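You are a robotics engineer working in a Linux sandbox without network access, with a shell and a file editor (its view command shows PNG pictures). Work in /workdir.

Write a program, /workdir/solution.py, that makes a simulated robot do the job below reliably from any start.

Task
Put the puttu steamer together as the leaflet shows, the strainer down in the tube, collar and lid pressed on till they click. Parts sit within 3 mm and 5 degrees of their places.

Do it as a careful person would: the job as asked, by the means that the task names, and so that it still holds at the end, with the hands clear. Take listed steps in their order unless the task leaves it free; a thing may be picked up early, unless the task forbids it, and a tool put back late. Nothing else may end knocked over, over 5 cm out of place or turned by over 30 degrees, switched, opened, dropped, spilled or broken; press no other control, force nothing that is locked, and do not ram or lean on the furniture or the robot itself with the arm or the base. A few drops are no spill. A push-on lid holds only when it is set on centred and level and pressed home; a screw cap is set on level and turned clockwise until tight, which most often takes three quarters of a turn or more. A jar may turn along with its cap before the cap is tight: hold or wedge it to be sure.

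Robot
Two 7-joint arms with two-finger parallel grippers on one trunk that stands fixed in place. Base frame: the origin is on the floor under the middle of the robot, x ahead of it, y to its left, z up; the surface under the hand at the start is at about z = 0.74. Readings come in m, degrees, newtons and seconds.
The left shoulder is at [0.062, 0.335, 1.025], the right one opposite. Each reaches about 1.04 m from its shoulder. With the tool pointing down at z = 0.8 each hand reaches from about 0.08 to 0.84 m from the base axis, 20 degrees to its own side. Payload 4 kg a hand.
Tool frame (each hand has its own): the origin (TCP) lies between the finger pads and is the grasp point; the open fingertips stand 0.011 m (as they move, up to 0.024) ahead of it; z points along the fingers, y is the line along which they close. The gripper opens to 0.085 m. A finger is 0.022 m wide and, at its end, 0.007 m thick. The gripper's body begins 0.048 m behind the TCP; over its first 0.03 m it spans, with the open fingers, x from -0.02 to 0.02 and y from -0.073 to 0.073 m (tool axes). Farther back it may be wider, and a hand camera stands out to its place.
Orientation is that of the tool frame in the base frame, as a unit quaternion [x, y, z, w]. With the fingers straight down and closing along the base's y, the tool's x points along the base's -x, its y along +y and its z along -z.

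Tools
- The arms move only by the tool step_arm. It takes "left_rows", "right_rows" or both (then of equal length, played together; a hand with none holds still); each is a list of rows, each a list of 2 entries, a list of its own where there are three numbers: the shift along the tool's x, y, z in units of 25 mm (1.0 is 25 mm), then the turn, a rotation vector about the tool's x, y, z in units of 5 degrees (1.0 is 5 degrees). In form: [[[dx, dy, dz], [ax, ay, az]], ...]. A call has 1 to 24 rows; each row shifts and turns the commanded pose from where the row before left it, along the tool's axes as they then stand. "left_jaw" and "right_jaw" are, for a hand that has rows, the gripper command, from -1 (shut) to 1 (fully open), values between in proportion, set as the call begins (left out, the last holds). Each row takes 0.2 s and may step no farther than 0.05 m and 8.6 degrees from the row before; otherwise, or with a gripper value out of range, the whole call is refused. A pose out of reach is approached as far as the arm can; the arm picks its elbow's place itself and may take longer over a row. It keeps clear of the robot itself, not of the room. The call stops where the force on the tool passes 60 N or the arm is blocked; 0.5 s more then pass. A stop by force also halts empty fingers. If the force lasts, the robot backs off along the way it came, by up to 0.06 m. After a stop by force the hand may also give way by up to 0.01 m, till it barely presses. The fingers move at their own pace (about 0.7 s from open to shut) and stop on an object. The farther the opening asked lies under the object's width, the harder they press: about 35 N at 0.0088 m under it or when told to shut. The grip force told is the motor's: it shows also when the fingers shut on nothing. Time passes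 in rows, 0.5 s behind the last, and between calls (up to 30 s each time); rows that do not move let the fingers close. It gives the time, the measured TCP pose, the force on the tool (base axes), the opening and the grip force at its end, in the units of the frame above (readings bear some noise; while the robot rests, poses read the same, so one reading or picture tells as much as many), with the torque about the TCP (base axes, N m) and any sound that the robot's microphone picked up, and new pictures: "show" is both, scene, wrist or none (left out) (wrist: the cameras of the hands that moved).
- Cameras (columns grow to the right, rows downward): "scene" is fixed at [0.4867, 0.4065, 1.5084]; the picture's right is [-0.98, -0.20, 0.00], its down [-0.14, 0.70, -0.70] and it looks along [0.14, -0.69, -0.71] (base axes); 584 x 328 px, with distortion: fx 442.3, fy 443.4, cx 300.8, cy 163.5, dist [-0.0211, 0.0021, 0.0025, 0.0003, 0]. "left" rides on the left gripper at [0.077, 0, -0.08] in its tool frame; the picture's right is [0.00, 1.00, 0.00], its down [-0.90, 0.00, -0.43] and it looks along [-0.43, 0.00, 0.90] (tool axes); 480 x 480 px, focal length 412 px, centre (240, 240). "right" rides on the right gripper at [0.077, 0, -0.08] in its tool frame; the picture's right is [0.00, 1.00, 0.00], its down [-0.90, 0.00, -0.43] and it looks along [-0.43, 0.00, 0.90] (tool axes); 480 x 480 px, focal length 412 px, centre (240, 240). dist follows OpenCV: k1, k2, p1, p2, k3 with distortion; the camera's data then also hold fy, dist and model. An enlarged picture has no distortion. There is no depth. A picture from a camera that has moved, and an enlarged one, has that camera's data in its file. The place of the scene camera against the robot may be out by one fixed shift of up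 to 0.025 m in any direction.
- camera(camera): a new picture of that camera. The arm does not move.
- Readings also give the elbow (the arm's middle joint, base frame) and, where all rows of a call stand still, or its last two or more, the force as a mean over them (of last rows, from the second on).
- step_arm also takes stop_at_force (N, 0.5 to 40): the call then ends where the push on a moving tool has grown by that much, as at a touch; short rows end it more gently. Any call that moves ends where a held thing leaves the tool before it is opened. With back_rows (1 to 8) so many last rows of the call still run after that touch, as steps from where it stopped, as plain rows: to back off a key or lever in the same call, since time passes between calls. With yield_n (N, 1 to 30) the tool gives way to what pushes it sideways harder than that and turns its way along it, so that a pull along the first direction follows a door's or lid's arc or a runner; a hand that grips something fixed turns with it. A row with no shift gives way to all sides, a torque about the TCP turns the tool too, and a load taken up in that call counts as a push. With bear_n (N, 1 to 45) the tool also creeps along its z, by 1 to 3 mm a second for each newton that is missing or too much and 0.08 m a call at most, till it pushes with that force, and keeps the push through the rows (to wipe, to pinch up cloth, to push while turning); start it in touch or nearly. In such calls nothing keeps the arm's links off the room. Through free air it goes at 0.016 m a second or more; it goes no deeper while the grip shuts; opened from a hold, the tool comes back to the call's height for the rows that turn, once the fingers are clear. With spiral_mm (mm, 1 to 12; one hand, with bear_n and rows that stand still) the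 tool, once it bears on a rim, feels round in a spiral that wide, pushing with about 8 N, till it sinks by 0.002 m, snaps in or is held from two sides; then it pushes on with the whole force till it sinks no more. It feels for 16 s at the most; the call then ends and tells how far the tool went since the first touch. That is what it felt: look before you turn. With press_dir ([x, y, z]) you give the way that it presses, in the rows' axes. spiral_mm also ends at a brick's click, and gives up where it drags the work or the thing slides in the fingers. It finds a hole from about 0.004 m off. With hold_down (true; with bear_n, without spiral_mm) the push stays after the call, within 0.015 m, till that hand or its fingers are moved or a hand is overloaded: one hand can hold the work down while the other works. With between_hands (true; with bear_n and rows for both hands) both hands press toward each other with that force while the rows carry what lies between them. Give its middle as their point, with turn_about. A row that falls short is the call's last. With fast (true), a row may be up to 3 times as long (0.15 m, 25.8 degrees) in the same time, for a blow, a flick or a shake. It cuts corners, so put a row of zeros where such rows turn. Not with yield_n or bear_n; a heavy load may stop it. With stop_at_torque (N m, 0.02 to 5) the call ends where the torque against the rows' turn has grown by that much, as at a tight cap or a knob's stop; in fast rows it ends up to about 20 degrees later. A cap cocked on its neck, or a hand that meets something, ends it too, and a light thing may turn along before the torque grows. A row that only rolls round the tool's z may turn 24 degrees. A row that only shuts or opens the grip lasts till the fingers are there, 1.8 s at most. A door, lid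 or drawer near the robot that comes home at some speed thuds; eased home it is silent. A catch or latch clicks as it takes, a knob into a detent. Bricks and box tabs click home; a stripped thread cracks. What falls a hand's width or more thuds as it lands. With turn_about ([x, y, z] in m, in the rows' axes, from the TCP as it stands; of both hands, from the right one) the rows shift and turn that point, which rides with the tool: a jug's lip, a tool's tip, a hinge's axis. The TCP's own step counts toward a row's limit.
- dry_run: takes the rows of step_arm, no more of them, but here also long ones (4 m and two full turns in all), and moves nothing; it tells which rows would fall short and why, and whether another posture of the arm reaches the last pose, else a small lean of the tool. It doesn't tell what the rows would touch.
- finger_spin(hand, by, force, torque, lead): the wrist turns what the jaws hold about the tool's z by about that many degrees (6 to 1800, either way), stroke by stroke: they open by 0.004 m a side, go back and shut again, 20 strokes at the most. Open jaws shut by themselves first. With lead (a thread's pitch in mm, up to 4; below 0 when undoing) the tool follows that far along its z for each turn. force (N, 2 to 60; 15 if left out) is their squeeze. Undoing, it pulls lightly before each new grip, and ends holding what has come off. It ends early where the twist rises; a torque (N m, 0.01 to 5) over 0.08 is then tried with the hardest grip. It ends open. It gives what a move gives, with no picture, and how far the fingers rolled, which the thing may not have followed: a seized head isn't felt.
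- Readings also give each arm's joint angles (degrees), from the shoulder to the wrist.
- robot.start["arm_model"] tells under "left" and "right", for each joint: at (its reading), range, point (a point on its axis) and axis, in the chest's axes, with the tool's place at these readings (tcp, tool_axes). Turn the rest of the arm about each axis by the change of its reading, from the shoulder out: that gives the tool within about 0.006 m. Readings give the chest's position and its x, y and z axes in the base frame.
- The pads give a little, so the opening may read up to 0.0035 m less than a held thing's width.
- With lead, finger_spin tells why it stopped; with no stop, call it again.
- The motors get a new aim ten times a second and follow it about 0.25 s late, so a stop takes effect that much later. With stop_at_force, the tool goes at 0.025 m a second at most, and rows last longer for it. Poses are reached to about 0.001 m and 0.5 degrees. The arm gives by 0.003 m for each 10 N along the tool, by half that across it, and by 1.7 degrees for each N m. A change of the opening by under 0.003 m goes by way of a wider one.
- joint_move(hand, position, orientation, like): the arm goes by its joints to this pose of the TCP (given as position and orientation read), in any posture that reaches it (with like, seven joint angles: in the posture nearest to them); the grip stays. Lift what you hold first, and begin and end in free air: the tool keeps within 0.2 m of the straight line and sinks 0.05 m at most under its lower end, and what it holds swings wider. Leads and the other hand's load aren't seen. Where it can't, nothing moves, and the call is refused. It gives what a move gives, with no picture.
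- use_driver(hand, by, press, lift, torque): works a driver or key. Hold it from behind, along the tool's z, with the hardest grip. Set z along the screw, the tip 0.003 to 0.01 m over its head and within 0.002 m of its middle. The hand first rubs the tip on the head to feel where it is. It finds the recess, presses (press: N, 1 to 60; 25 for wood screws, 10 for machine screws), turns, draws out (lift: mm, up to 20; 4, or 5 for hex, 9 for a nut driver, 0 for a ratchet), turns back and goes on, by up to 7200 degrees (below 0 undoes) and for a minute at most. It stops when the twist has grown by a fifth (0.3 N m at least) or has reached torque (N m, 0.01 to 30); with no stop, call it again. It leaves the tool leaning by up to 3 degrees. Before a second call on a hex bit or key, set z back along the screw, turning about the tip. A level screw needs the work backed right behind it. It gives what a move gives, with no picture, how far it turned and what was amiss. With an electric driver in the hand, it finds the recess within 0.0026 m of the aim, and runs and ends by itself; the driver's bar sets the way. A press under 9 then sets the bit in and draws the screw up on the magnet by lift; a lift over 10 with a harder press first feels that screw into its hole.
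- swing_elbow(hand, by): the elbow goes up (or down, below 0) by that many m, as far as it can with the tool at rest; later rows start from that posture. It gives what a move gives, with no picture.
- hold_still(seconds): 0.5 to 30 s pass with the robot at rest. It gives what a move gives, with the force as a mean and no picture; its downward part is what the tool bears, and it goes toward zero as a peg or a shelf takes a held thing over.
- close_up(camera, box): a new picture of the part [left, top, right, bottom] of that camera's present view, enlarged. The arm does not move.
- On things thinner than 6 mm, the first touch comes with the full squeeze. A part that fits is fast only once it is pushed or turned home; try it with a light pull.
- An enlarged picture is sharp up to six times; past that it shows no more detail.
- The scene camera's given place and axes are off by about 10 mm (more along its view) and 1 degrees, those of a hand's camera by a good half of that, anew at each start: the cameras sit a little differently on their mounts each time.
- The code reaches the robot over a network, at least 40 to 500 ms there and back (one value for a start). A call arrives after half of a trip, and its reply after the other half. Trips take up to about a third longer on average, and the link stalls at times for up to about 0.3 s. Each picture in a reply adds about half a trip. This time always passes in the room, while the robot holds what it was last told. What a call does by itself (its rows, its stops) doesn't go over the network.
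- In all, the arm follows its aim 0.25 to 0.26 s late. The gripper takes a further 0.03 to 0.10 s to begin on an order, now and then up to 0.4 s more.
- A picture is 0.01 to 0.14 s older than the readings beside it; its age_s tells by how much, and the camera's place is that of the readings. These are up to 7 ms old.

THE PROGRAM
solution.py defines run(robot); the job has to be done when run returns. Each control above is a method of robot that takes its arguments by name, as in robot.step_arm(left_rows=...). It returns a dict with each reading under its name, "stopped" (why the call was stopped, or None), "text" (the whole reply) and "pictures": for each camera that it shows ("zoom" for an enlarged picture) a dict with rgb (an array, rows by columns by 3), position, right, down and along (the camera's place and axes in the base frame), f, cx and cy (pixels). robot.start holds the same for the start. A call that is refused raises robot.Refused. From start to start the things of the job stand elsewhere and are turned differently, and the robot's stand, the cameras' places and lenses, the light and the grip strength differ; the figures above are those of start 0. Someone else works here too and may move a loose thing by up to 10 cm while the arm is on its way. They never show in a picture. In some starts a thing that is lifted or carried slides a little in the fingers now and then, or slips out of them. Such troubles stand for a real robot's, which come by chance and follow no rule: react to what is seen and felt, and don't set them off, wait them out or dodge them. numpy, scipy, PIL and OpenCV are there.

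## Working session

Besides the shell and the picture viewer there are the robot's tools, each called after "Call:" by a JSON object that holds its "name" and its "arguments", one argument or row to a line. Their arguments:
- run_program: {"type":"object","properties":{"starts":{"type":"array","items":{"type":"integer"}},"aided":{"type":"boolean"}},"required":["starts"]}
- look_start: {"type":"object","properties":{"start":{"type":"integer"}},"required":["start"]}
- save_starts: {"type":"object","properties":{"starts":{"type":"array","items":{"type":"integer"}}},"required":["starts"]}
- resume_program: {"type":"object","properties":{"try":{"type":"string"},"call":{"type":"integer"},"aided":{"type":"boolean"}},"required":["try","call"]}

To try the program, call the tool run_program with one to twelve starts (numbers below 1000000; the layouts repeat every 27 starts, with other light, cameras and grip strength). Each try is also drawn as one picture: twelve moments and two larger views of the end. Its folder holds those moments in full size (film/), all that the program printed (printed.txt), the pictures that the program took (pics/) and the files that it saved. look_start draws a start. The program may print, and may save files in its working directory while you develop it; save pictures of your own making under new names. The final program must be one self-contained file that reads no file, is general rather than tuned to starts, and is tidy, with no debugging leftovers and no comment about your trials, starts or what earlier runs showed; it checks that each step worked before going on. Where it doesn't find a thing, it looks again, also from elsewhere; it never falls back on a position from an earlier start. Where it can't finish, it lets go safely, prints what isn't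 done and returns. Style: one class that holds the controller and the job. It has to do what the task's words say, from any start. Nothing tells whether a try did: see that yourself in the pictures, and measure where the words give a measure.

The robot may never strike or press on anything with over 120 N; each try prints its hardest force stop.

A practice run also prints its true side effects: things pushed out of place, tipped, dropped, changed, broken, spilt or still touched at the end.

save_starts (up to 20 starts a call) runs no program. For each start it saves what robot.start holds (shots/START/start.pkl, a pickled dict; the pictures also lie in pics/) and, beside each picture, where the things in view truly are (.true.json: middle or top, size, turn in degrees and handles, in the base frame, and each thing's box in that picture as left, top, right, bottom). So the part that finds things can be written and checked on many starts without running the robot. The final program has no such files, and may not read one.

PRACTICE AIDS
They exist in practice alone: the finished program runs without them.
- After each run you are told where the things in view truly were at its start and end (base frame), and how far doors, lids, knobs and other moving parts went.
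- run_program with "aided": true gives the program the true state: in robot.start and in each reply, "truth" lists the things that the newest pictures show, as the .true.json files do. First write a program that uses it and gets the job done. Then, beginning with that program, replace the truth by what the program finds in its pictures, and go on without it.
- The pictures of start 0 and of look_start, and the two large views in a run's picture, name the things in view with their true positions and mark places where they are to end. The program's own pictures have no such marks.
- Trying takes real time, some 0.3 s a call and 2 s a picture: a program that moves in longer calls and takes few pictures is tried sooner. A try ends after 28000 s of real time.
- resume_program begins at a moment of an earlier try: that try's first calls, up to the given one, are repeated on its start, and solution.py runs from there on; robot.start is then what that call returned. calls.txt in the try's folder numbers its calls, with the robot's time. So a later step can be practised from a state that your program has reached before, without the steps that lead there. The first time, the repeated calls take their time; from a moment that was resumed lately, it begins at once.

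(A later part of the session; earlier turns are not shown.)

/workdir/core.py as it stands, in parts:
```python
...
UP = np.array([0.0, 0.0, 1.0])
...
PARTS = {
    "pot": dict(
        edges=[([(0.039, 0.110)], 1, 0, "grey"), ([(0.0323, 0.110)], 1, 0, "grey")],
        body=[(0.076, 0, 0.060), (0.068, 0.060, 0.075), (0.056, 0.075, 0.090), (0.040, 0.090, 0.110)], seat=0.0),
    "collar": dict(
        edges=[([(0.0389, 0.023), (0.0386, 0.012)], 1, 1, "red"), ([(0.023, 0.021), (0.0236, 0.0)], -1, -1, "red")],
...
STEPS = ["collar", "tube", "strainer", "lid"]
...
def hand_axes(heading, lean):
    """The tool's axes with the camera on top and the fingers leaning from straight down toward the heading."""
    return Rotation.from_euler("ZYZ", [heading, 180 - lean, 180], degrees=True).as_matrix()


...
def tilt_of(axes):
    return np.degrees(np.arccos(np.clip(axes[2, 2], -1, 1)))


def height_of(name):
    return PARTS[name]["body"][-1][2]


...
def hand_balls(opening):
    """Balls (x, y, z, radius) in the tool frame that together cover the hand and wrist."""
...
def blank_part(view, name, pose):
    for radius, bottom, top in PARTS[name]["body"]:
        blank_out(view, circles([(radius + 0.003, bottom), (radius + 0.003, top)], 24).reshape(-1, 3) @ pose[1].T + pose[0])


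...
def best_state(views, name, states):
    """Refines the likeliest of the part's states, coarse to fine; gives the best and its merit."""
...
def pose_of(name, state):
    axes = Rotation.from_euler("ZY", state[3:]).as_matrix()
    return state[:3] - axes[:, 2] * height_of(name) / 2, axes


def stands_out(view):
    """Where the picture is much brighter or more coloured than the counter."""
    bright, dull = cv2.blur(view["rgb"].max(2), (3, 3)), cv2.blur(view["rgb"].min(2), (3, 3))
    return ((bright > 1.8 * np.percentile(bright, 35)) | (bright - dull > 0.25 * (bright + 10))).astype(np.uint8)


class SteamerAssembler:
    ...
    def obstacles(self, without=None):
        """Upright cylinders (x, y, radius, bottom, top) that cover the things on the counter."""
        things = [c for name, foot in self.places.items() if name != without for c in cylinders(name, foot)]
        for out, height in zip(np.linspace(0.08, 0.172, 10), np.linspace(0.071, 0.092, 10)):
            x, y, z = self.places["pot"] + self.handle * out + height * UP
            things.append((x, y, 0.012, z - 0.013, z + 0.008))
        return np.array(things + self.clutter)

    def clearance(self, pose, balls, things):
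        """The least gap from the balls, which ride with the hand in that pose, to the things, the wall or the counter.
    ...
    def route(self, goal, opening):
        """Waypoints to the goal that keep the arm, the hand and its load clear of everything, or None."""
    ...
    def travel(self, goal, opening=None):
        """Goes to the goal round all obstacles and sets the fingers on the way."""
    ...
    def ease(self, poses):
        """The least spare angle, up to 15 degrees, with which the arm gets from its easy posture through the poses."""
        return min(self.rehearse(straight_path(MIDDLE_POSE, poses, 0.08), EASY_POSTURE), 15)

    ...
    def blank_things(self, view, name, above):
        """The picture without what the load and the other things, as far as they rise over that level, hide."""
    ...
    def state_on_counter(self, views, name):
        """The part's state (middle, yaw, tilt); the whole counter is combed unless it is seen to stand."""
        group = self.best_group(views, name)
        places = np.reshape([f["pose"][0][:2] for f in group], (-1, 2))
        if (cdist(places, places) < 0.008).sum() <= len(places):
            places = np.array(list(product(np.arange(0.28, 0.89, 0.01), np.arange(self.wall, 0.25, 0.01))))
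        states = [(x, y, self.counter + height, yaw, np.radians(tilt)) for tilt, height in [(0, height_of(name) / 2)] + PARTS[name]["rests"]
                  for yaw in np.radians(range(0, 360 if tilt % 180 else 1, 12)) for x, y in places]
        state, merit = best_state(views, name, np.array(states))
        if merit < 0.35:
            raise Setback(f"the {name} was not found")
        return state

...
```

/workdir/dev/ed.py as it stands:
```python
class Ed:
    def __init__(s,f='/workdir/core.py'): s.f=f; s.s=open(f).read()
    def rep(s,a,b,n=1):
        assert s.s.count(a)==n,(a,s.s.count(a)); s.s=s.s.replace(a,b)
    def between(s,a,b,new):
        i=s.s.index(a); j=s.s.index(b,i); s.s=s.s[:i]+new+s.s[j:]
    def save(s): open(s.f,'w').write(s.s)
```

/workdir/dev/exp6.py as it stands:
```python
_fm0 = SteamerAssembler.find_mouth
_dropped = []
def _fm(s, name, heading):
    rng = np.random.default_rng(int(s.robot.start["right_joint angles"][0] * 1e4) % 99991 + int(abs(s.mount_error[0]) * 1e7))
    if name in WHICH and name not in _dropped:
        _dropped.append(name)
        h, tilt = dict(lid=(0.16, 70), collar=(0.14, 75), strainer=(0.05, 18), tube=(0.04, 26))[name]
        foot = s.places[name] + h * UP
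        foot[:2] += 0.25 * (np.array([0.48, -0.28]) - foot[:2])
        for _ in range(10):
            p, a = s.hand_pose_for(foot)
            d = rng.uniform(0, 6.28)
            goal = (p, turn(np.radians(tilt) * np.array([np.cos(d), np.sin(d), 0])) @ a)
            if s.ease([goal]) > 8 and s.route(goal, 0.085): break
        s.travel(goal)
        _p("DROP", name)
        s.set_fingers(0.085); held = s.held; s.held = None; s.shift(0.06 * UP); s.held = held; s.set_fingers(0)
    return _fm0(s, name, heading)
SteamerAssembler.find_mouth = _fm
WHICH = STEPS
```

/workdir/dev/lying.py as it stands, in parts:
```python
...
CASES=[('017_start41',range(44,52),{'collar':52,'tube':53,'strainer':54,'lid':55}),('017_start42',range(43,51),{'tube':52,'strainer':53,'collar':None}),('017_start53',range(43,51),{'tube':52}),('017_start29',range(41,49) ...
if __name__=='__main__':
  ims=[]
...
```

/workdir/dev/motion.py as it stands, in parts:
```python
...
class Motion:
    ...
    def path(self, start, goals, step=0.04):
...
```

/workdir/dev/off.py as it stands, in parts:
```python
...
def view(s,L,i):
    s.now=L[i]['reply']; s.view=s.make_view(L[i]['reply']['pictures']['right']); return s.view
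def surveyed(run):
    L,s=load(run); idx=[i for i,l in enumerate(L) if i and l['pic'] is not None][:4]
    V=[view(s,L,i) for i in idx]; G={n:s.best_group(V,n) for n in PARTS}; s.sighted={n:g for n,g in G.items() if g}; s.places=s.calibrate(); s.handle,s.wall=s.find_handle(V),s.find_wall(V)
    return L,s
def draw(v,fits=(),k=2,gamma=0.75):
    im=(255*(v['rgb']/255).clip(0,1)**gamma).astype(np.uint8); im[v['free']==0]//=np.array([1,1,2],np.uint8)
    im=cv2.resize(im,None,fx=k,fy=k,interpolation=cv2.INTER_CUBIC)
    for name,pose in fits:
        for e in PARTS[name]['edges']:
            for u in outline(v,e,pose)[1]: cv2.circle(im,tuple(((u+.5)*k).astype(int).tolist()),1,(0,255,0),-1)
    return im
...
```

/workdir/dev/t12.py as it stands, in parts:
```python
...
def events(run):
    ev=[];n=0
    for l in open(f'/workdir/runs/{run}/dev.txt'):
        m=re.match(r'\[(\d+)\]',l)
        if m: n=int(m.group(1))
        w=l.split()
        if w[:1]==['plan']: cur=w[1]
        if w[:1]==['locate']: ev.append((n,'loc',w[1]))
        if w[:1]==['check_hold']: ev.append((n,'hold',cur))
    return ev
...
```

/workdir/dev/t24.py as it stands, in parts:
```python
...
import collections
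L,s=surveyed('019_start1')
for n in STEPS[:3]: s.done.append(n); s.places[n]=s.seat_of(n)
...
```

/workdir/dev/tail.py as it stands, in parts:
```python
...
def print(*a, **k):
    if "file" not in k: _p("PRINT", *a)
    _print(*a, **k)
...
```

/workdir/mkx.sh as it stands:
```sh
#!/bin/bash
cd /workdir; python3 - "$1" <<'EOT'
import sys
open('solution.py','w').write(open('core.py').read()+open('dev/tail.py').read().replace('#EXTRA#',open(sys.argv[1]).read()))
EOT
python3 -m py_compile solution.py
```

Call:
{"name": "run_program", "arguments": {
  "starts": [14,15,16,17,19,20],
  "aided": true
}}

```text
start 14: the program ran to its end; ended at 293 s after 60 calls; force stops 0; side effects: puttu collar on the floor; picture: runs/020_start14/film.png
truly, at the start (base frame, m): round-bellied steamer pot middle [0.719, -0.187, 0.795], turned -94.0 degrees; steamer tube middle [0.729, -0.016, 0.817], turned -37.0 degrees; long-stemmed strainer middle [0.585, -0.007, 0.801], turned -41.0 degrees; red rubber collar middle [0.462, -0.187, 0.752], turned -52.0 degrees; black-knobbed steamer lid middle [0.607, -0.416, 0.759], turned -90.0 degrees; brass ball stem middle [0.674, 0.068, 0.779], turned 90.0 degrees; flat brass ring middle [0.654, 0.158, 0.747], turned -90.0 degrees; tall vase stem middle [0.694, 0.248, 0.785], turned 90.0 degrees; cotton wick middle [0.799, 0.076, 0.761], turned -129.0 degrees; cotton wick middle [0.799, 0.124, 0.761], turned -176.0 degrees; cotton wick middle [0.799, 0.172, 0.761], turned 137.0 degrees; cotton wick middle [0.849, 0.076, 0.761], turned 59.0 degrees; cotton wick middle [0.799, 0.22, 0.761], turned 90.0 degrees; steel wick tray middle [0.824, 0.148, 0.744], turned -90.0 degrees; cotton wick middle [0.849, 0.124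, 0.761], turned 12.0 degrees
truly, at the end (base frame, m): round-bellied steamer pot middle [0.719, -0.187, 0.795], turned -94.0 degrees; steamer tube middle [0.639, 0.002, 0.769], turned 111.0 degrees; long-stemmed strainer middle [0.534, 0.063, 0.756], turned 22.0 degrees; red rubber collar middle [-0.799, 1.089, 0.012], turned 146.0 degrees; black-knobbed steamer lid middle [0.475, -0.258, 0.759], turned -96.0 degrees; tall vase stem middle [0.694, 0.248, 0.785], turned 90.0 degrees; brass ball stem middle [0.674, 0.068, 0.779], turned 90.0 degrees; brass lamp foot middle [0.754, 0.373, 0.778], turned 90.0 degrees; flat brass ring middle [0.654, 0.158, 0.747], turned -90.0 degrees
the arm has no free way
the arm has no free way

start 15: the program ran to its end; ended at 232 s after 62 calls; force stops 0; side effects: none; picture: runs/020_start15/film.png
truly, at the start (base frame, m): round-bellied steamer pot middle [0.602, -0.181, 0.795], turned -90.0 degrees; steamer tube middle [0.631, -0.024, 0.817], turned 166.0 degrees; long-stemmed strainer middle [0.398, -0.036, 0.801], turned -149.0 degrees; red rubber collar middle [0.669, -0.358, 0.752], turned -61.0 degrees; black-knobbed steamer lid middle [0.44, -0.396, 0.759], turned 63.0 degrees; brass ball stem middle [0.574, 0.068, 0.779], turned 90.0 degrees; flat brass ring middle [0.554, 0.158, 0.747], turned -90.0 degrees; tall vase stem middle [0.594, 0.248, 0.785], turned 90.0 degrees; cotton wick middle [0.699, 0.076, 0.761], turned -129.0 degrees; cotton wick middle [0.699, 0.124, 0.761], turned -176.0 degrees; cotton wick middle [0.699, 0.172, 0.761], turned 137.0 degrees; pointed brass finial middle [0.529, 0.343, 0.772], turned 90.0 degrees; cotton wick middle [0.699, 0.22, 0.761],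 turned 90.0 degrees
truly, at the end (base frame, m): round-bellied steamer pot middle [0.602, -0.181, 0.795], turned -90.0 degrees; steamer tube middle [0.669, 0.019, 0.769], turned -119.0 degrees; long-stemmed strainer middle [0.397, -0.228, 0.756], turned 18.0 degrees; red rubber collar middle [0.626, -0.381, 0.752], turned -107.0 degrees; black-knobbed steamer lid middle [0.448, -0.402, 0.759], turned -65.0 degrees; pointed brass finial middle [0.529, 0.343, 0.772], turned 90.0 degrees; tall vase stem middle [0.594, 0.248, 0.785], turned 90.0 degrees; brass lamp foot middle [0.654, 0.373, 0.778], turned 90.0 degrees; flat brass ring middle [0.554, 0.158, 0.747], turned -90.0 degrees; cotton wick middle [0.699, 0.221, 0.761], turned 90.0 degrees; cotton wick middle [0.699, 0.173, 0.761], turned 137.0 degrees; brass ball stem middle [0.574, 0.068, 0.779], turned 90.0 degrees; cotton wick middle [0.749, 0.221, 0.761], turned -82.0 degrees
the arm has no free way

start 16: the program ran to its end; ended at 206 s after 55 calls; force stops 0; side effects: none; picture: runs/020_start16/film.png
truly, at the start (base frame, m): round-bellied steamer pot middle [0.608, -0.241, 0.795], turned -90.0 degrees; steamer tube middle [0.569, -0.092, 0.817], turned 40.0 degrees; long-stemmed strainer middle [0.483, 0.0, 0.801], turned 120.0 degrees; red rubber collar middle [0.391, -0.245, 0.752], turned 70.0 degrees; black-knobbed steamer lid middle [0.489, -0.446, 0.759], turned -41.0 degrees; brass ball stem middle [0.574, 0.018, 0.779], turned 90.0 degrees; flat brass ring middle [0.554, 0.108, 0.747], turned -90.0 degrees; tall vase stem middle [0.594, 0.198, 0.785], turned 90.0 degrees; cotton wick middle [0.699, 0.074, 0.761], turned -176.0 degrees; cotton wick middle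 [0.699, 0.026, 0.761], turned -129.0 degrees; cotton wick middle [0.699, 0.122, 0.761], turned 137.0 degrees; cotton wick middle [0.699, 0.17, 0.761], turned 90.0 degrees; steel wick tray middle [0.724, 0.098, 0.744], turned -90.0 degrees; cotton wick middle [0.749, 0.074, 0.761], turned 12.0 degrees; cotton wick middle [0.749, 0.026, 0.761], turned 59.0 degrees; cotton wick middle [0.749, 0.122, 0.761], turned -35.0 degrees
truly, at the end (base frame, m): round-bellied steamer pot middle [0.608, -0.241, 0.795], turned -90.0 degrees; steamer tube middle [0.494, -0.096, 0.769], turned 102.0 degrees; long-stemmed strainer middle [0.603, -0.016, 0.756], turned 111.0 degrees; red rubber collar middle [0.457, -0.295, 0.752], turned -173.0 degrees; black-knobbed steamer lid middle [0.402, -0.322, 0.76], turned -176.0 degrees; tall vase stem middle [0.594, 0.198, 0.785], turned 90.0 degrees; brass lamp foot middle [0.654, 0.323, 0.778], turned 90.0 degrees; brass ball stem middle [0.574, 0.018, 0.779], turned 90.0 degrees; flat brass ring middle [0.554, 0.108, 0.747], turned -90.0 degrees; cotton wick middle [0.699, 0.17, 0.761], turned 90.0 degrees

start 17: the program ran to its end; ended at 213 s after 59 calls; force stops 0; side effects: none; picture: runs/020_start17/film.png
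truly, at the start (base frame, m): round-bellied steamer pot middle [0.608, -0.191, 0.795], turned -90.0 degrees; steamer tube middle [0.618, -0.035, 0.817], turned 29.0 degrees; long-stemmed strainer middle [0.395, -0.098, 0.801], turned 7.0 degrees; red rubber collar middle [0.491, -0.347, 0.752], turned 95.0 degrees; black-knobbed steamer lid middle [0.613, -0.359, 0.759], turned 178.0 degrees; brass ball stem middle [0.574, 0.068, 0.779], turned 90.0 degrees; flat brass ring middle [0.554, 0.158, 0.747], turned -90.0 degrees
truly, at the end (base frame, m): round-bellied steamer pot middle [0.608, -0.191, 0.795], turned -90.0 degrees; steamer tube middle [0.565, 0.019, 0.769], turned -89.0 degrees; long-stemmed strainer middle [0.288, -0.165, 0.756], turned 180.0 degrees; red rubber collar middle [0.381, -0.423, 0.752], turned 25.0 degrees; black-knobbed steamer lid middle [0.544, -0.26, 0.76], turned -155.0 degrees; tall vase stem middle [0.594, 0.248, 0.785], turned 90.0 degrees; leaflet middle [0.864, -0.182, 0.873], turned -96.0 degrees; brass ball stem middle [0.574, 0.069, 0.779], turned 90.0 degrees; brass lamp foot middle [0.654, 0.373, 0.778], turned 90.0 degrees; flat brass ring middle [0.554, 0.158, 0.747], turned -90.0 degrees; cotton wick middle [0.699, 0.076, 0.761], turned -129.0 degrees; cotton wick middle [0.749, 0.076, 0.761], turned 59.0 degrees; cotton wick middle [0.699, 0.172, 0.761], turned 137.0 degrees; cotton wick middle [0.699, 0.124, 0.761], turned -176.0 degrees; cotton wick middle [0.749, 0.22, 0.761], turned -82.0 degrees

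start 19: the program ran to its end; ended at 246 s after 62 calls; force stops 0; side effects: none; picture: runs/020_start19/film.png
truly, at the start (base frame, m): round-bellied steamer pot middle [0.636, -0.265, 0.795], turned -95.0 degrees; steamer tube middle [0.655, -0.095, 0.817], turned 49.0 degrees; long-stemmed strainer middle [0.508, -0.116, 0.801], turned 1.0 degrees; red rubber collar middle [0.426, -0.427, 0.752], turned 68.0 degrees; black-knobbed steamer lid middle [0.558, -0.433, 0.759], turned -168.0 degrees; brass ball stem middle [0.574, 0.018, 0.779], turned 90.0 degrees; flat brass ring middle [0.554, 0.108, 0.747], turned -90.0 degrees; tall vase stem middle [0.594, 0.198, 0.785], turned 90.0 degrees; cotton wick middle [0.699, 0.026, 0.761], turned -129.0 degrees; cotton wick middle [0.699, 0.074, 0.761], turned -176.0 degrees; cotton wick middle [0.699, 0.122, 0.761], turned 137.0 degrees; cotton wick middle [0.749, 0.026, 0.761], turned 59.0 degrees; cotton wick middle [0.699, 0.17, 0.761], turned 90.0 degrees; steel wick tray middle [0.724, 0.098, 0.744], turned -90.0 degrees; cotton wick middle [0.749, 0.074, 0.761], turned 12.0 degrees; cotton wick middle [0.749, 0.122, 0.761], turned -35.0 degrees
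truly, at the end (base frame, m): round-bellied steamer pot middle [0.636, -0.264, 0.795], turned -95.0 degrees; steamer tube middle [0.67, -0.136, 0.769], turned 86.0 degrees; long-stemmed strainer middle [0.592, -0.161, 0.756], turned 90.0 degrees; red rubber collar middle [0.367, -0.449, 0.752], turned 128.0 degrees; black-knobbed steamer lid middle [0.55, -0.342, 0.76], turned 138.0 degrees; pointed brass finial middle [0.529, 0.293, 0.772], turned 90.0 degrees; brass bell collar middle [0.544, 0.453, 0.75], turned -90.0 degrees; leaflet middle [0.873, -0.238, 0.873], turned -89.0 degrees; tall vase stem middle [0.594, 0.198, 0.785], turned 90.0 degrees; brass lamp foot middle [0.654, 0.323, 0.778], turned 90.0 degrees; brass ball stem middle [0.574, 0.018, 0.779], turned 90.0 degrees; flat brass ring middle [0.554, 0.108, 0.747], turned -90.0 degrees; cotton wick middle [0.699, 0.026, 0.761], turned -129.0 degrees; five-cup oil dish middle [0.703, 0.518, 0.754], turned -90.0 degrees; cotton wick middle [0.699, 0.17, 0.761], turned 90.0 degrees; cotton wick middle [0.749, 0.026, 0.761], turned 59.0 degrees
the arm has no free way

start 20: the program ran to its end; ended at 214 s after 59 calls; force stops 0; side effects: puttu collar on the floor; picture: runs/020_start20/film.png
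truly, at the start (base frame, m): round-bellied steamer pot middle [0.713, -0.19, 0.795], turned -88.0 degrees; steamer tube middle [0.671, -0.007, 0.817], turned -2.0 degrees; long-stemmed strainer middle [0.513, -0.196, 0.801], turned -52.0 degrees; red rubber collar middle [0.586, -0.375, 0.752], turned -140.0 degrees; black-knobbed steamer lid middle [0.703, -0.407, 0.759], turned -122.0 degrees; brass ball stem middle [0.674, 0.068, 0.779], turned 90.0 degrees; flat brass ring middle [0.654, 0.158, 0.747], turned -90.0 degrees; tall vase stem middle [0.694, 0.248, 0.785], turned 90.0 degrees; cotton wick middle [0.799, 0.076, 0.761], turned -129.0 degrees; cotton wick middle [0.799, 0.124, 0.761], turned -176.0 degrees; cotton wick middle [0.799, 0.172, 0.761], turned 137.0 degrees; pointed brass finial middle [0.629, 0.343, 0.772], turned 90.0 degrees; cotton wick middle [0.849, 0.076, 0.761], turned 59.0 degrees; cotton wick middle [0.799, 0.22, 0.761], turned 90.0 degrees
truly, at the end (base frame, m): round-bellied steamer pot middle [0.713, -0.19, 0.795], turned -88.0 degrees; steamer tube middle [0.589, 0.077, 0.769], turned -126.0 degrees; long-stemmed strainer middle [0.513, 0.123, 0.756], turned -8.0 degrees; black-knobbed steamer lid middle [0.754, -0.345, 0.76], turned -86.0 degrees; leaflet middle [0.957, -0.183, 0.873], turned -88.0 degrees; pointed brass finial middle [0.629, 0.343, 0.772], turned 90.0 degrees; tall vase stem middle [0.694, 0.248, 0.785], turned 90.0 degrees; brass bell collar middle [0.644, 0.503, 0.75], turned -90.0 degrees; brass lamp foot middle [0.754, 0.373, 0.778], turned 90.0 degrees; flat brass ring middle [0.654, 0.158, 0.747], turned -90.0 degrees; brass ball stem middle [0.674, 0.068, 0.779], turned 90.0 degrees; cotton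 wick middle [0.799, 0.076, 0.761], turned -129.0 degrees
the arm has no free way
```

```bash
cd /workdir/dev && cat > t27.py <<'EOF'
from off import *
from lying import CASES
import time,core,re,os
def looks(run):
    T=open(f'/workdir/runs/{run}/dev.txt').read(); a=T[T.index('LOOK'):T.index('CLOSE')]
    return [int(x) for x in re.findall(r'^\[(\d+)\]',a,re.M)]
ALL=[(r,list(i)) for r,i,_ in CASES]+[(f'020_start{k}',looks(f'020_start{k}')) for k in (14,15,16,17,19,20)]+[('019_start1',range(90,99)),('019_start2',range(59,68)),('019_start4',range(107,116))]
def cases(part=0,of=1,only=None):
    for run,idx in ALL[part::of]:
        L,s=surveyed(run); T=L[idx[-1]]['truth']
        for n in STEPS:
            t=T[n]; c=np.array(t['centre'])
            if t['tilt']<5 and c[2]>0.7: s.places[n]=c-UP*height_of(n)/2
            else: s.places.pop(n,None)
        for n in STEPS:
            t=T[n]; c=np.array(t['centre'])
            if c[2]>0.84 or t['tilt']<5 or (only and n not in only): continue
            yield run,s,n,t,[view(s,L,i) for i in idx if L[i]['pic'] is not None]
if __name__=='__main__':
    bs=core.best_state; last=[]
    def spy(*a):
        r=bs(*a); last[:]=r; return r
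    core.best_state=spy
    for run,s,n,t,V in cases(int(sys.argv[1]),2,sys.argv[2:]):
        c=np.array(t['centre']); t0=time.time(); V=[s.blank_things(v,n,s.counter) for v in V]
        try: s.state_on_counter(V,n)
        except Setback: pass
        st,m=last; dt=time.time()-t0; ok=np.linalg.norm(st[:3]-c)<0.008
        o=f"{run[2:]} {n} t{t['tilt']}/{np.degrees(st[4]):.0f} {'ok ' if ok else 'BAD'} {m:.2f} {((st[:3]-c)*1000).round().astype(int)} {round((np.degrees(st[3])-t['yaw'])%180)-90} {dt:.0f}s"
        if ok:
            for v in V: blank_part(v,n,pose_of(n,st))
            try: s.state_on_counter(V,n)
            except Setback: pass
            o+=f" false {last[1]:.2f} at {last[0][:2]}"
        else: o+=f" true {c} got {st[:2]}"
        print(o,flush=True)
EOF
export OMP_NUM_THREADS=1; (timeout 570 python3 t27.py 0 > /tmp/a0.txt 2>&1 &); timeout 570 python3 t27.py 1 > /tmp/a1.txt 2>&1; sort -k2,2 /tmp/a0.txt /tmp/a1.txt
```

```text
7_start41 collar t180/180 ok  0.70 [1 1 0] 83 5s false 0.18 at [0.62 0.01]
7_start42 collar t90/0 BAD 0.24 [-325  621  -26] 88 31s true [ 0.89 -0.46  0.78] got [0.57 0.16]
0_start15 lid t180/133 BAD 0.72 [-10  -7   1] 9 17s true [ 0.45 -0.4   0.76] got [ 0.44 -0.41]
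0_start16 lid t132/133 BAD 0.48 [439 -82   0] -75 16s true [ 0.4  -0.32  0.76] got [ 0.84 -0.4 ]
0_start17 lid t133/133 ok  0.63 [0 0 0] -17 14s false 0.46 at [ 0.8  -0.29]
0_start20 lid t133/133 ok  0.62 [0 1 0] 34 21s false 0.38 at [0.66 0.15]
5_start9 lid t133/133 ok  0.61 [0 0 0] 33 14s false 0.55 at [ 0.85 -0.34]
7_start29 lid t133/133 ok  0.65 [-2  0  0] -31 12s false 0.59 at [ 0.85 -0.36]
7_start41 lid t133/133 ok  0.63 [1 1 0] -19 14s false 0.50 at [ 0.63 -0.32]
0_start14 strainer t99/99 ok  0.51 [-1  0  0] -12 18s false 0.37 at [ 0.87 -0.38]
0_start15 strainer t99/99 ok  0.59 [-1  1  0] 7 20s false 0.33 at [ 0.78 -0.38]
0_start16 strainer t99/99 ok  0.53 [-1  1  0] -1 19s false 0.33 at [ 0.47 -0.12]
0_start17 strainer t99/99 ok  0.59 [1 0 0] -81 11s false 0.34 at [ 0.54 -0.01]
0_start19 strainer t99/99 ok  0.41 [ 1 -1  0] -8 24s false 0.34 at [ 0.78 -0.39]
0_start20 strainer t99/99 ok  0.51 [ 1 -1  0] -4 17s false 0.32 at [0.88 0.09]
5_start11 strainer t99/99 ok  0.49 [0 0 0] 5 17s false 0.33 at [ 0.79 -0.37]
7_start41 strainer t99/99 ok  0.57 [0 0 0] 0 19s false 0.38 at [ 0.88 -0.38]
7_start42 strainer t99/99 ok  0.52 [1 0 0] 4 15s false 0.31 at [ 0.79 -0.38]
0_start14 tube t90/90 ok  0.49 [-1 -1  0] -1 23s false 0.29 at [0.65 0.16]
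0_start15 tube t90/90 ok  0.40 [-1  1  0] 0 22s false 0.33 at [0.55 0.16]
0_start16 tube t90/90 ok  0.42 [-1  1  0] 1 19s false 0.34 at [ 0.83 -0.41]
0_start17 tube t90/90 ok  0.40 [1 0 0] 0 22s false 0.32 at [0.56 0.16]
0_start19 tube t90/90 ok  0.30 [1 0 0] 1 27s false 0.28 at [0.85 0.17]
0_start20 tube t90/90 ok  0.45 [ 0 -1  0] 0 21s false 0.29 at [ 0.89 -0.32]
7_start41 tube t90/90 ok  0.48 [0 0 0] 0 28s false 0.35 at [ 0.62 -0.3 ]
7_start42 tube t90/90 ok  0.52 [0 0 1] 0 26s false 0.32 at [ 0.82 -0.36]
7_start53 tube t90/90 ok  0.41 [0 0 0] 0 23s false 0.34 at [0.55 0.16]
```

```bash
cd /workdir && cat > /tmp/e1.py <<'EOF'
import sys; sys.path.insert(0,'/workdir/dev')
from ed import Ed
e=Ed()
e.rep('''class SteamerAssembler:
''','''def without_strangers(view):
    """The picture without what can't be a part: brass, and wide bright faces such as the leaflet's and the wall's."""
    red, green, blue = cv2.blur(view["rgb"], (3, 3)).transpose(2, 0, 1)
    brass = cv2.morphologyEx((green - blue > 0.2 * (red + 30)).astype(np.uint8), cv2.MORPH_OPEN, np.ones((5, 5)))
    faces = cv2.morphologyEx(stands_out(view), cv2.MORPH_CLOSE, np.ones((9, 9))) * view["free"]
    faces = cv2.morphologyEx(faces, cv2.MORPH_OPEN, cv2.getStructuringElement(cv2.MORPH_ELLIPSE, (95, 95)))
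    return dict(view, free=view["free"] * (1 - cv2.dilate(brass | faces, np.ones((9, 9)))))


class SteamerAssembler:
''')
e.rep('''        state, merit = best_state(views, name, np.array(states))
''','''        state, merit = best_state([without_strangers(view) for view in views], name, np.array(states))
''')
e.rep('rests=[(133, 0.020)]','rests=[(133, 0.020), (180, 0.0195)]')
e.rep('rests=[(90, 0.039), (180, 0.012)]','rests=[(180, 0.012), (90, 0.039)]')
e.between('''        tilts = {lean: tilt_of(hand_axes(0, lean) @ self.in_hand[1])''','''        options = []
        for lean, i, heading''','''        tilt, tolerance = (0, PARTS[name]["settles"]) if upright else (PARTS[name]["rests"][0][0], 6)
        misses = {lean: abs(tilt_of(hand_axes(0, lean) @ self.in_hand[1]) - tilt) for lean in range(-90, 91, 5)}
        leans = [lean for lean, miss in misses.items() if miss < tolerance]
''')
e.rep("200 * room[i] - leans[lean]","200 * room[i] - misses[lean]")
e.rep("upright enough, or else as it lay and handy to take again","upright enough, or else lying and handy to take again")
e.save()
EOF
python3 /tmp/e1.py; cd dev; cat > t28.py <<'EOF'
from t27 import *
ims=[]
for run,s,n,t,V in cases(only=['lid']):
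    if run in ('020_start16',):
        V=[without_strangers(s.blank_things(v,n,s.counter)) for v in V]
        ims+=[draw(v,k=1) for v in V]; break
save(ims,3)
EOF
OMP_NUM_THREADS=1 python3 t28.py
```

```text
(no output)
```

View /workdir/dev/v.png

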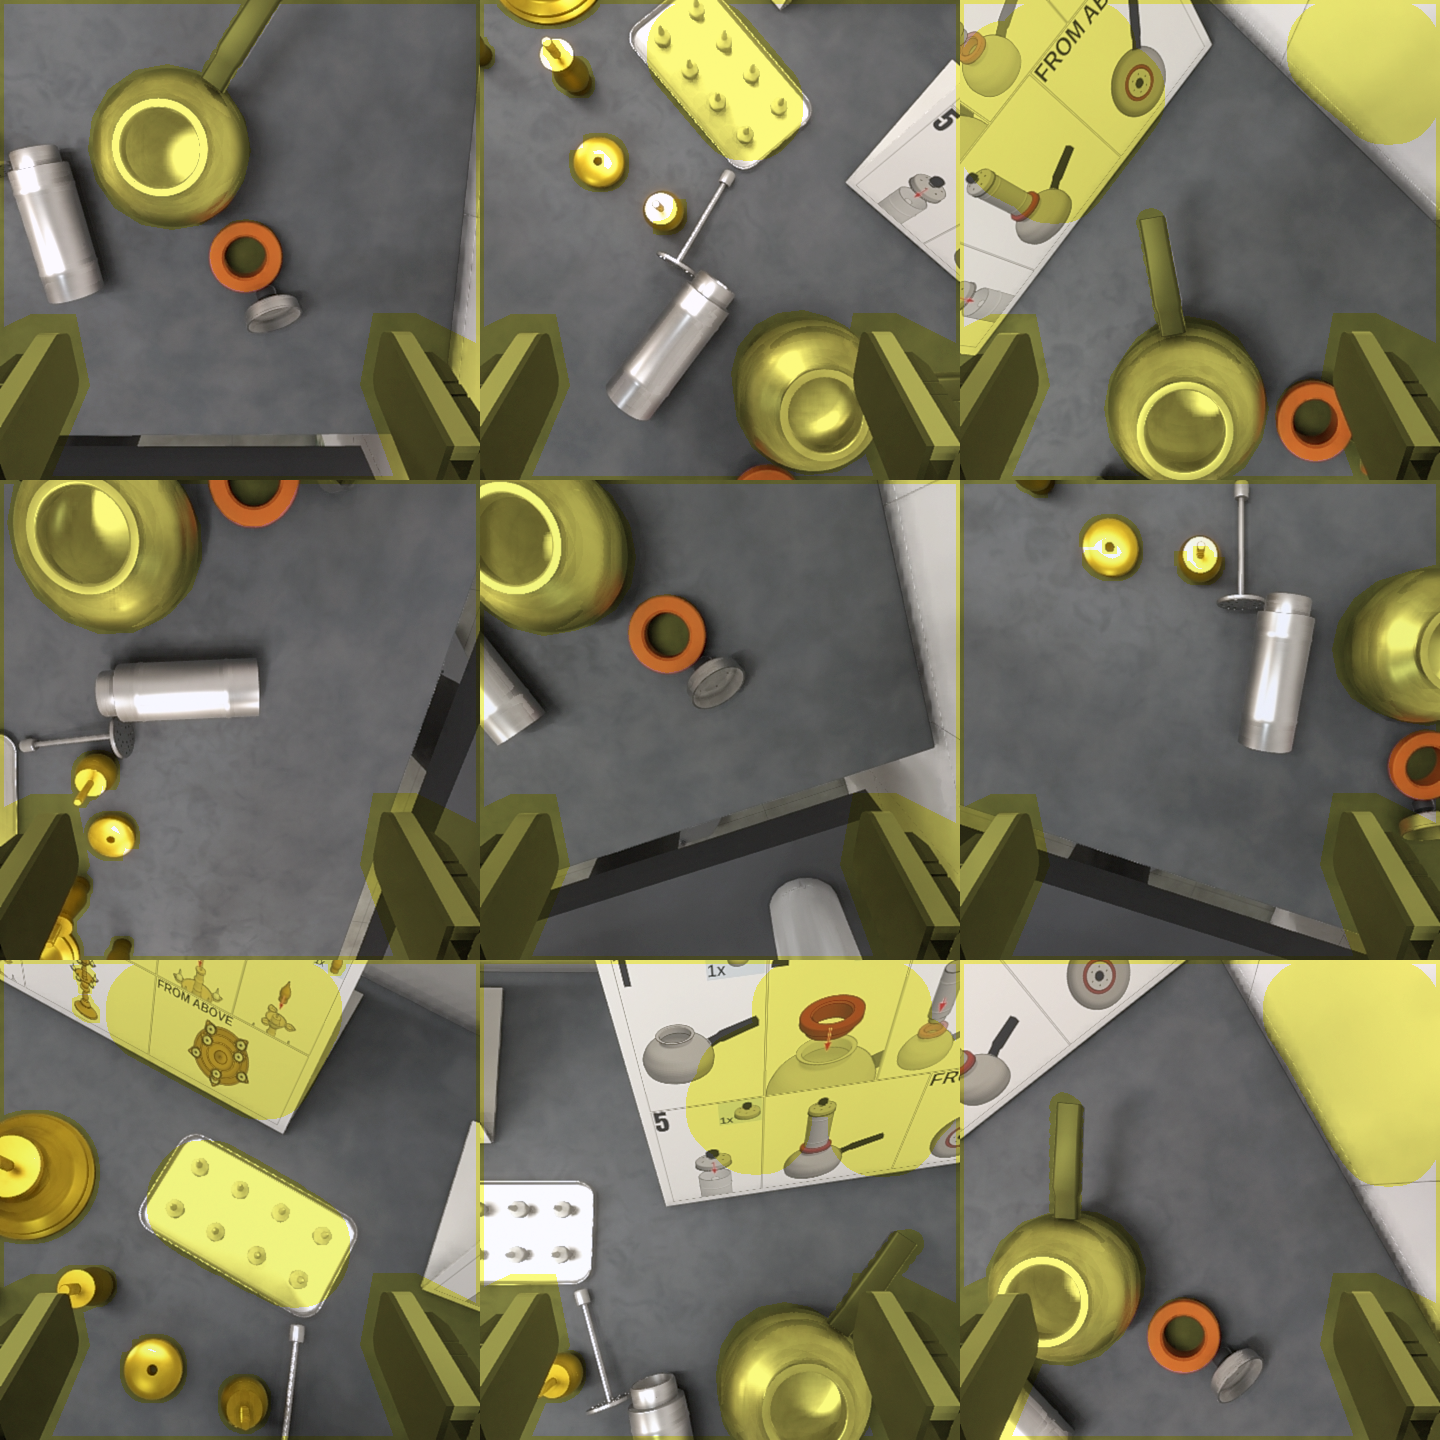

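```bash
cd /workdir && cat > /tmp/e1.py <<'EOF'
import sys; sys.path.insert(0,'/workdir/dev')
from ed import Ed
e=Ed()
e.between('''    faces = cv2.morphologyEx(stands_out(view), cv2.MORPH_CLOSE''','''    return dict(view, free=''','''    bright = cv2.morphologyEx(stands_out(view), cv2.MORPH_CLOSE, np.ones((15, 15))) * cv2.dilate(view["free"], np.ones((9, 9)))
    cores = cv2.distanceTransform(bright, cv2.DIST_L2, 5) > 46
    faces = bright * (cv2.distanceTransform(1 - cores.astype(np.uint8), cv2.DIST_L2, 5) < 85)
''')
e.save()
EOF
python3 /tmp/e1.py; cd dev; export OMP_NUM_THREADS=1; python3 t28.py; (timeout 560 python3 t27.py 0 > /tmp/a0.txt 2>&1 &); timeout 560 python3 t27.py 1 > /tmp/a1.txt 2>&1; sort -k2,2 /tmp/a0.txt /tmp/a1.txt
```

```text
Still running in the background as job /tmp/bash_jobs.1000/aba16227bd48 (pid 5498).
```

```bash
sleep 20; sort -k2,2 /tmp/a0.txt /tmp/a1.txt
```

```text
7_start41 collar t180/180 ok  0.70 [1 1 0] 83 6s false 0.18 at [0.62 0.01]
7_start42 collar t90/90 BAD 0.11 [-283  492    1] 2 26s true [ 0.89 -0.46  0.78] got [0.61 0.03]
0_start15 lid t180/180 ok  0.77 [-1  0  1] -25 23s false 0.32 at [ 0.63 -0.4 ]
5_start9 lid t133/133 ok  0.48 [0 0 0] 34 21s false 0.27 at [0.58 0.06]
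7_start29 lid t133/133 ok  0.57 [-2  0  0] -33 24s false 0.24 at [ 0.53 -0.12]
7_start41 lid t133/133 ok  0.63 [1 1 0] -19 20s false 0.50 at [ 0.63 -0.32]
0_start14 strainer t99/99 ok  0.51 [-1  0  0] -12 24s false 0.33 at [ 0.62 -0.03]
0_start15 strainer t99/99 ok  0.59 [-1  1  0] 7 24s false 0.28 at [ 0.68 -0.01]
5_start11 strainer t99/99 ok  0.44 [-1  1  0] 5 20s false 0.32 at [ 0.79 -0.37]
7_start41 strainer t99/99 ok  0.57 [0 0 0] 0 25s false 0.40 at [ 0.88 -0.38]
7_start42 strainer t99/99 ok  0.52 [1 0 0] 4 24s false 0.29 at [ 0.66 -0.01]
0_start14 tube t90/90 ok  0.49 [-1 -1  0] 0 35s false 0.27 at [ 0.63 -0.01]
0_start15 tube t90/90 ok  0.35 [-1  1  0] 0 35s false 0.22 at [ 0.45 -0.4 ]
0_start16 tube t90/90 ok  0.42 [-1  1  0] 1 37s false 0.24 at [0.61 0.02]
0_start17 tube t90/90 ok  0.38 [1 1 0] 0 35s false 0.25 at [0.54 0.01]
7_start41 tube t90/90 ok  0.47 [0 0 0] 0 38s false 0.35 at [ 0.62 -0.3 ]
7_start42 tube t90/90 ok  0.50 [0 1 1] -1 31s false 0.30 at [0.64 0.01]
7_start53 tube t90/90 ok  0.39 [0 0 0] 0 33s false 0.24 at [0.55 0.02]
```

```bash
cd /workdir && cat > /tmp/e1.py <<'EOF'
import sys; sys.path.insert(0,'/workdir/dev')
from ed import Ed
e=Ed()
e.rep("np.arange(0.28, 0.89, 0.01)","np.arange(0.28, 0.84, 0.01)")
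e.rep("if merit < 0.35:","if merit < 0.27:")
e.save()
s=open('/workdir/dev/exp6.py').read()
s=s.replace("collar=(0.14, 75)","collar=(0.05, 100)").replace("for _ in range(10):","for _ in range(25):").replace("        s.travel(goal)\n","        else: return _fm0(s, name, heading)\n        s.travel(goal)\n").replace("if s.ease([goal]) > 8 and s.route(goal, 0.085): break","if s.ease([goal]) > 8 and s.clearance(goal, hand_balls(0.085), s.obstacles(without=name)) > 0.005 and s.route(goal, 0.085): break")
open('/workdir/dev/exp6.py','w').write(s)
EOF
python3 /tmp/e1.py; ./mkx.sh dev/exp6.py
```

```text
(no output)
```

Call:
{"name": "run_program", "arguments": {
  "starts": [21,24,25,26],
  "aided": true
}}

```text
start 21: the program ran to its end; ended at 817 s after 177 calls; force stops 0; side effects: none; picture: runs/021_start21/film.png
truly, at the start (base frame, m): round-bellied steamer pot middle [0.634, -0.219, 0.795], turned -90.0 degrees; steamer tube middle [0.427, -0.111, 0.817], turned -121.0 degrees; long-stemmed strainer middle [0.478, -0.022, 0.801], turned -23.0 degrees; red rubber collar middle [0.449, -0.349, 0.752], turned -37.0 degrees; black-knobbed steamer lid middle [0.637, -0.035, 0.759], turned -37.0 degrees; brass bell collar middle [0.544, 0.503, 0.75], turned -90.0 degrees; three-cup oil dish middle [0.557, 0.658, 0.754], turned -90.0 degrees; pointed brass finial middle [0.529, 0.343, 0.772], turned 90.0 degrees; five-cup oil dish middle [0.703, 0.568, 0.754], turned -90.0 degrees; brass lamp foot middle [0.654, 0.373, 0.778], turned 90.0 degrees; tall vase stem middle [0.594, 0.248, 0.785], turned 90.0 degrees
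truly, at the end (base frame, m): round-bellied steamer pot middle [0.634, -0.219, 0.795], turned -90.0 degrees; steamer tube middle [0.384, -0.449, 0.769], turned 71.0 degrees; long-stemmed strainer middle [0.478, -0.022, 0.801], turned -23.0 degrees; red rubber collar middle [0.595, -0.2, 0.85], turned -22.0 degrees; black-knobbed steamer lid middle [0.637, -0.035, 0.759], turned -37.0 degrees; brass bell collar middle [0.544, 0.503, 0.75], turned -90.0 degrees; three-cup oil dish middle [0.557, 0.658, 0.754], turned -90.0 degrees; pointed brass finial middle [0.529, 0.343, 0.772], turned 90.0 degrees; five-cup oil dish middle [0.703, 0.568, 0.754], turned -90.0 degrees; brass lamp foot middle [0.654, 0.373, 0.778], turned 90.0 degrees; tall vase stem middle [0.594, 0.248, 0.785], turned 90.0 degrees
the tube slipped out of the fingers
the tube slipped out of the fingers
the tube slipped out of the fingers
there is no safe way to take the tube
there is no safe way to take the tube
there is no safe way to take the tube
there is no safe way to take the tube
there is no safe way to take the tube
there is no safe way to take the tube
there is no safe way to take the tube
giving up on the tube
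not done: tube, strainer, lid

start 24: the program ran to its end; ended at 740 s after 144 calls; force stops 0; side effects: lamp wick tipped; lamp wick tipped; lamp wick was pushed out of place; lamp wick was pushed out of place; picture: runs/021_start24/film.png
truly, at the start (base frame, m): round-bellied steamer pot middle [0.628, -0.161, 0.795], turned -90.0 degrees; steamer tube middle [0.667, -0.015, 0.817], turned -105.0 degrees; long-stemmed strainer middle [0.377, -0.077, 0.801], turned -123.0 degrees; red rubber collar middle [0.425, -0.345, 0.752], turned 17.0 degrees; black-knobbed steamer lid middle [0.584, -0.391, 0.759], turned 145.0 degrees; brass ball stem middle [0.574, 0.068, 0.779], turned 90.0 degrees; flat brass ring middle [0.554, 0.158, 0.747], turned -90.0 degrees; tall vase stem middle [0.594, 0.248, 0.785], turned 90.0 degrees; cotton wick middle [0.699, 0.076, 0.761], turned -129.0 degrees; cotton wick middle [0.699, 0.124, 0.761], turned -176.0 degrees
truly, at the end (base frame, m): round-bellied steamer pot middle [0.628, -0.161, 0.795], turned -90.0 degrees; steamer tube middle [0.713, 0.061, 0.777], turned 10.0 degrees; long-stemmed strainer middle [0.377, -0.077, 0.801], turned -123.0 degrees; red rubber collar middle [0.588, -0.142, 0.85], turned 82.0 degrees; black-knobbed steamer lid middle [0.584, -0.391, 0.759], turned 145.0 degrees; pointed brass finial middle [0.529, 0.343, 0.772], turned 90.0 degrees; tall vase stem middle [0.594, 0.248, 0.785], turned 90.0 degrees; brass bell collar middle [0.544, 0.503, 0.75], turned -90.0 degrees; brass lamp foot middle [0.654, 0.373, 0.778], turned 90.0 degrees; flat brass ring middle [0.554, 0.158, 0.747], turned -90.0 degrees; cotton wick middle [0.699, 0.172, 0.761], turned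 137.0 degrees; brass ball stem middle [0.574, 0.068, 0.779], turned 90.0 degrees; cotton wick middle [0.684, 0.127, 0.761], turned -174.0 degrees; five-cup oil dish middle [0.703, 0.568, 0.754], turned -90.0 degrees
the tube slipped out of the fingers
the tube does not lie where it was seen
there is no safe way to take the tube
there is no safe way to take the tube
there is no safe way to take the tube
there is no safe way to take the tube
there is no safe way to take the tube
there is no safe way to take the tube
there is no safe way to take the tube
there is no safe way to take the tube
giving up on the tube
not done: tube, strainer, lid

start 25: the program ran to its end; ended at 974 s after 246 calls; force stops 0; side effects: none; picture: runs/021_start25/film.png
truly, at the start (base frame, m): round-bellied steamer pot middle [0.641, -0.18, 0.795], turned -90.0 degrees; steamer tube middle [0.607, -0.025, 0.817], turned 75.0 degrees; long-stemmed strainer middle [0.4, 0.01, 0.801], turned 5.0 degrees; red rubber collar middle [0.526, -0.353, 0.752], turned 179.0 degrees; black-knobbed steamer lid middle [0.687, -0.378, 0.759], turned -45.0 degrees; brass ball stem middle [0.574, 0.068, 0.779], turned 90.0 degrees; flat brass ring middle [0.554, 0.158, 0.747], turned -90.0 degrees; tall vase stem middle [0.594, 0.248, 0.785], turned 90.0 degrees; cotton wick middle [0.699, 0.076, 0.761], turned -129.0 degrees; cotton wick middle [0.699, 0.124, 0.761], turned -176.0 degrees
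truly, at the end (base frame, m): round-bellied steamer pot middle [0.643, -0.174, 0.795], turned -86.0 degrees; steamer tube middle [0.603, -0.158, 0.922], turned 161.0 degrees; long-stemmed strainer middle [0.603, -0.159, 0.927], turned 69.0 degrees; red rubber collar middle [0.603, -0.158, 0.85], turned -161.0 degrees; black-knobbed steamer lid middle [0.603, -0.158, 1.005], turned 96.0 degrees; tall vase stem middle [0.594, 0.248, 0.785], turned 90.0 degrees; flat brass ring middle [0.554, 0.158, 0.747], turned -90.0 degrees; cotton wick middle [0.699, 0.22, 0.761], turned 90.0 degrees; cotton wick middle [0.699, 0.172, 0.761], turned 137.0 degrees; brass ball stem middle [0.574, 0.069, 0.779], turned 90.0 degrees; cotton wick middle [0.749, 0.22, 0.761], turned -82.0 degrees
the collar slipped out of the fingers
the tube slipped out of the fingers
the strainer slipped out of the fingers
the lid slipped out of the fingers
the lid does not lie where it was seen
the arm fell short

start 26: the program ran to its end; ended at 1172 s after 292 calls; force stops 3, the hardest at 83 N; side effects: puttu lid is still touched; picture: runs/021_start26/film.png
truly, at the start (base frame, m): round-bellied steamer pot middle [0.617, -0.226, 0.795], turned -94.0 degrees; steamer tube middle [0.61, -0.064, 0.817], turned -79.0 degrees; long-stemmed strainer middle [0.425, -0.06, 0.801], turned 15.0 degrees; red rubber collar middle [0.412, -0.274, 0.752], turned 172.0 degrees; black-knobbed steamer lid middle [0.64, -0.402, 0.759], turned -147.0 degrees; brass ball stem middle [0.574, 0.068, 0.779], turned 90.0 degrees; cotton wick middle [0.699, 0.076, 0.761], turned -129.0 degrees; flat brass ring middle [0.554, 0.158, 0.747], turned -90.0 degrees; cotton wick middle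 [0.699, 0.124, 0.761], turned -176.0 degrees; cotton wick middle [0.749, 0.076, 0.761], turned 59.0 degrees; cotton wick middle [0.699, 0.172, 0.761], turned 137.0 degrees; cotton wick middle [0.749, 0.124, 0.761], turned 12.0 degrees; steel wick tray middle [0.724, 0.148, 0.744], turned -90.0 degrees; cotton wick middle [0.749, 0.172, 0.761], turned -35.0 degrees; cotton wick middle [0.699, 0.22, 0.761], turned 90.0 degrees; leaflet middle [0.858, -0.181, 0.873], turned -92.0 degrees
truly, at the end (base frame, m): round-bellied steamer pot middle [0.616, -0.225, 0.795], turned -89.0 degrees; steamer tube middle [0.472, -0.251, 1.023], turned 176.0 degrees; long-stemmed strainer middle [0.472, -0.251, 1.028], turned -12.0 degrees; red rubber collar middle [0.576, -0.206, 0.85], turned -125.0 degrees; black-knobbed steamer lid middle [0.465, -0.25, 1.106], turned 86.0 degrees; tall vase stem middle [0.594, 0.248, 0.785], turned 90.0 degrees; brass lamp foot middle [0.654, 0.373, 0.778], turned 90.0 degrees; flat brass ring middle [0.554, 0.158, 0.747], turned -90.0 degrees; cotton wick middle [0.699, 0.22, 0.761], turned 90.0 degrees; cotton wick middle [0.699, 0.172, 0.761], turned 137.0 degrees; brass ball stem middle [0.574, 0.068, 0.779], turned 90.0 degrees; cotton wick middle [0.749, 0.22, 0.761], turned -82.0 degrees
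the tube slipped out of the fingers
the tube does not lie where it was seen
the strainer slipped out of the fingers
the lid slipped out of the fingers
there is no safe way to take the lid
there is no safe way to take the lid
there is no safe way to take the lid
the fallen lid could not be gripped
there is no safe way to take the lid
there is no safe way to take the lid
the lid is not home
the arm was stopped in row 15 (right hand): the force on the tool passed its limit at 63 N (the readings are from after the stop); the commanded pose is now the measured one
the arm was stopped in row 6 (right hand): the force on the tool passed its limit at 81 N (the readings are from after the stop); the commanded pose is now the measured one
giving up on the lid
the arm was stopped in row 6 (right hand): the force on the tool passed its limit at 83 N (the readings are from after the stop); the commanded pose is now the measured one
not done: lid
```

```bash
cd /workdir; python3 dev/sum.py 021
```

```text
21 BAD |COL0/10 in5.5 29:snap press20 |TUB0/10 37:!the tube slipped out of the fingers 38:unseen 49:comb(t90.0) lift-139/0 landNone land15/0t90 69:comb(t90.0) lift16/-30 74:!the tube slipped out of the fingers 75:unseen 86:comb(t90.0) lift13/-30 land-60/60t1 92:!the tube slipped out of the fingers 93:unseen 104:comb(t90.0) 104:!there is no safe way to take the tube 105:unseen 116:comb(t90.0) 116:!there is no safe way to take the tube 117:unseen 128:comb(t90.0) 128:!there is no safe way to take the tube 129:unseen 140:comb(t90.0) 140:!there is no safe way to take the tube 141:unseen 152:comb(t90.0) 152:!there is no safe way to take the tube 153:unseen 164:comb(t90.0) 164:!there is no safe way to take the tube 165:unseen 176:comb(t90.0) 176:!there is no safe way to take the tube 176:!giving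 up on the tube 177:!not done: tube, strainer, lid
24 BAD |COL-45/10 23:snap in-0.8 |TUB0/10 31:DROP 34:!the tube slipped out of the fingers 35:unseen 46:comb(t90.0) lift85/10 47:!the tube does not lie where it was seen 48:unseen 59:comb(t90.0) 59:!there is no safe way to take the tube 60:unseen 71:comb(t90.0) 71:!there is no safe way to take the tube 72:unseen 83:comb(t90.0) 83:!there is no safe way to take the tube 84:unseen 95:comb(t90.0) 95:!there is no safe way to take the tube 96:unseen 107:comb(t90.0) 107:!there is no safe way to take the tube 108:unseen 119:comb(t90.0) 119:!there is no safe way to take the tube 120:unseen 131:comb(t90.0) 131:!there is no safe way to take the tube 132:unseen 143:comb(t90.0) 143:!there is no safe way to take the tube 143:!giving up on the tube 144:!not done: tube, strainer, lid
25 OK  |COL0/10 18:!the collar slipped out of the fingers 19:unseen 30:comb(t0.0) |COL0/10 40:snap in0.9 |TUB0/10 48:DROP 51:!the tube slipped out of the fingers 52:unseen 63:comb(t90.0) lift5/10 landNone land75/5t95 83:comb(t90.0) lift74/-30 land-30/60t0 |TUB0/10 in0.3 |STR0/10 112:DROP 115:!the strainer slipped out of the fingers 116:unseen 127:comb(t99.0) lift10/10 landNone land0/10t99 147:comb(t99.0) lift1/55 land0/-45t2 |STR-45/10 in-0.9 |LID0/10 176:thud 176:!the lid slipped out of the fingers 177:unseen 188:comb(t180.0) lift-120/-25 landNone land-75/20t135 209:comb(t133.0) lift-77/-45 210:!the lid does not lie where it was seen 211:unseen 222:comb(t133.0) lift-76/-45 land0/55t33 228:!the arm fell short land0/55t33 |LID0/10 233:loc-lid-12.5 |LID0/10 242:pop 243:snap, snap in0.6
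26 BAD |COL-45/10 22:snap in-0.3 |TUB0/10 30:DROP 33:!the tube slipped out of the fingers 34:unseen 45:comb(t90.0) lift-3/5 46:!the tube does not lie where it was seen 47:unseen 58:comb(t90.0) lift-3/45 land30/-45t0 |TUB15/10 push in-0.2 |STR0/10 86:DROP 89:!the strainer slipped out of the fingers 90:unseen 101:comb(t99.0) lift49/5 landNone land75/5t99 121:comb(t99.0) lift80/-40 land-15/60t1 |STR0/10 in-1.1 |LID0/10 149:DROP 150:thud 152:!the lid slipped out of the fingers 153:unseen 164:comb(t133.0) 164:!there is no safe way to take the lid 165:unseen 176:comb(t133.0) 176:!there is no safe way to take the lid 177:unseen 188:comb(t133.0) 188:!there is no safe way to take the lid 189:unseen 200:comb(t133.0) lift78/15 204:!the fallen lid could not be gripped 205:unseen 216:comb(t133.0) 216:!there is no safe way to take the lid 217:unseen 228:comb(t133.0) 228:!there is no safe way to take the lid 229:unseen 240:comb(t133.0) lift79/20 landNone land0/25t128 261:comb(t133.0) lift-17/-35 land-15/60t38 |LID0/10 271:loc-lid-14.1 |LID0/10 277:loc-tub-17.1 281:pop 282:snap, snap in1.7 288:!the lid is not home land0/10t0 289:!the arm was stopped in row 15 (right hand): the force  land0/10t0 290:!the arm was stopped in row 6 (right hand): the force o 290:!giving up on the lid land0/10t0 291:!the arm was stopped in row 6 (right hand): the force o 292:!not done: lid
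```

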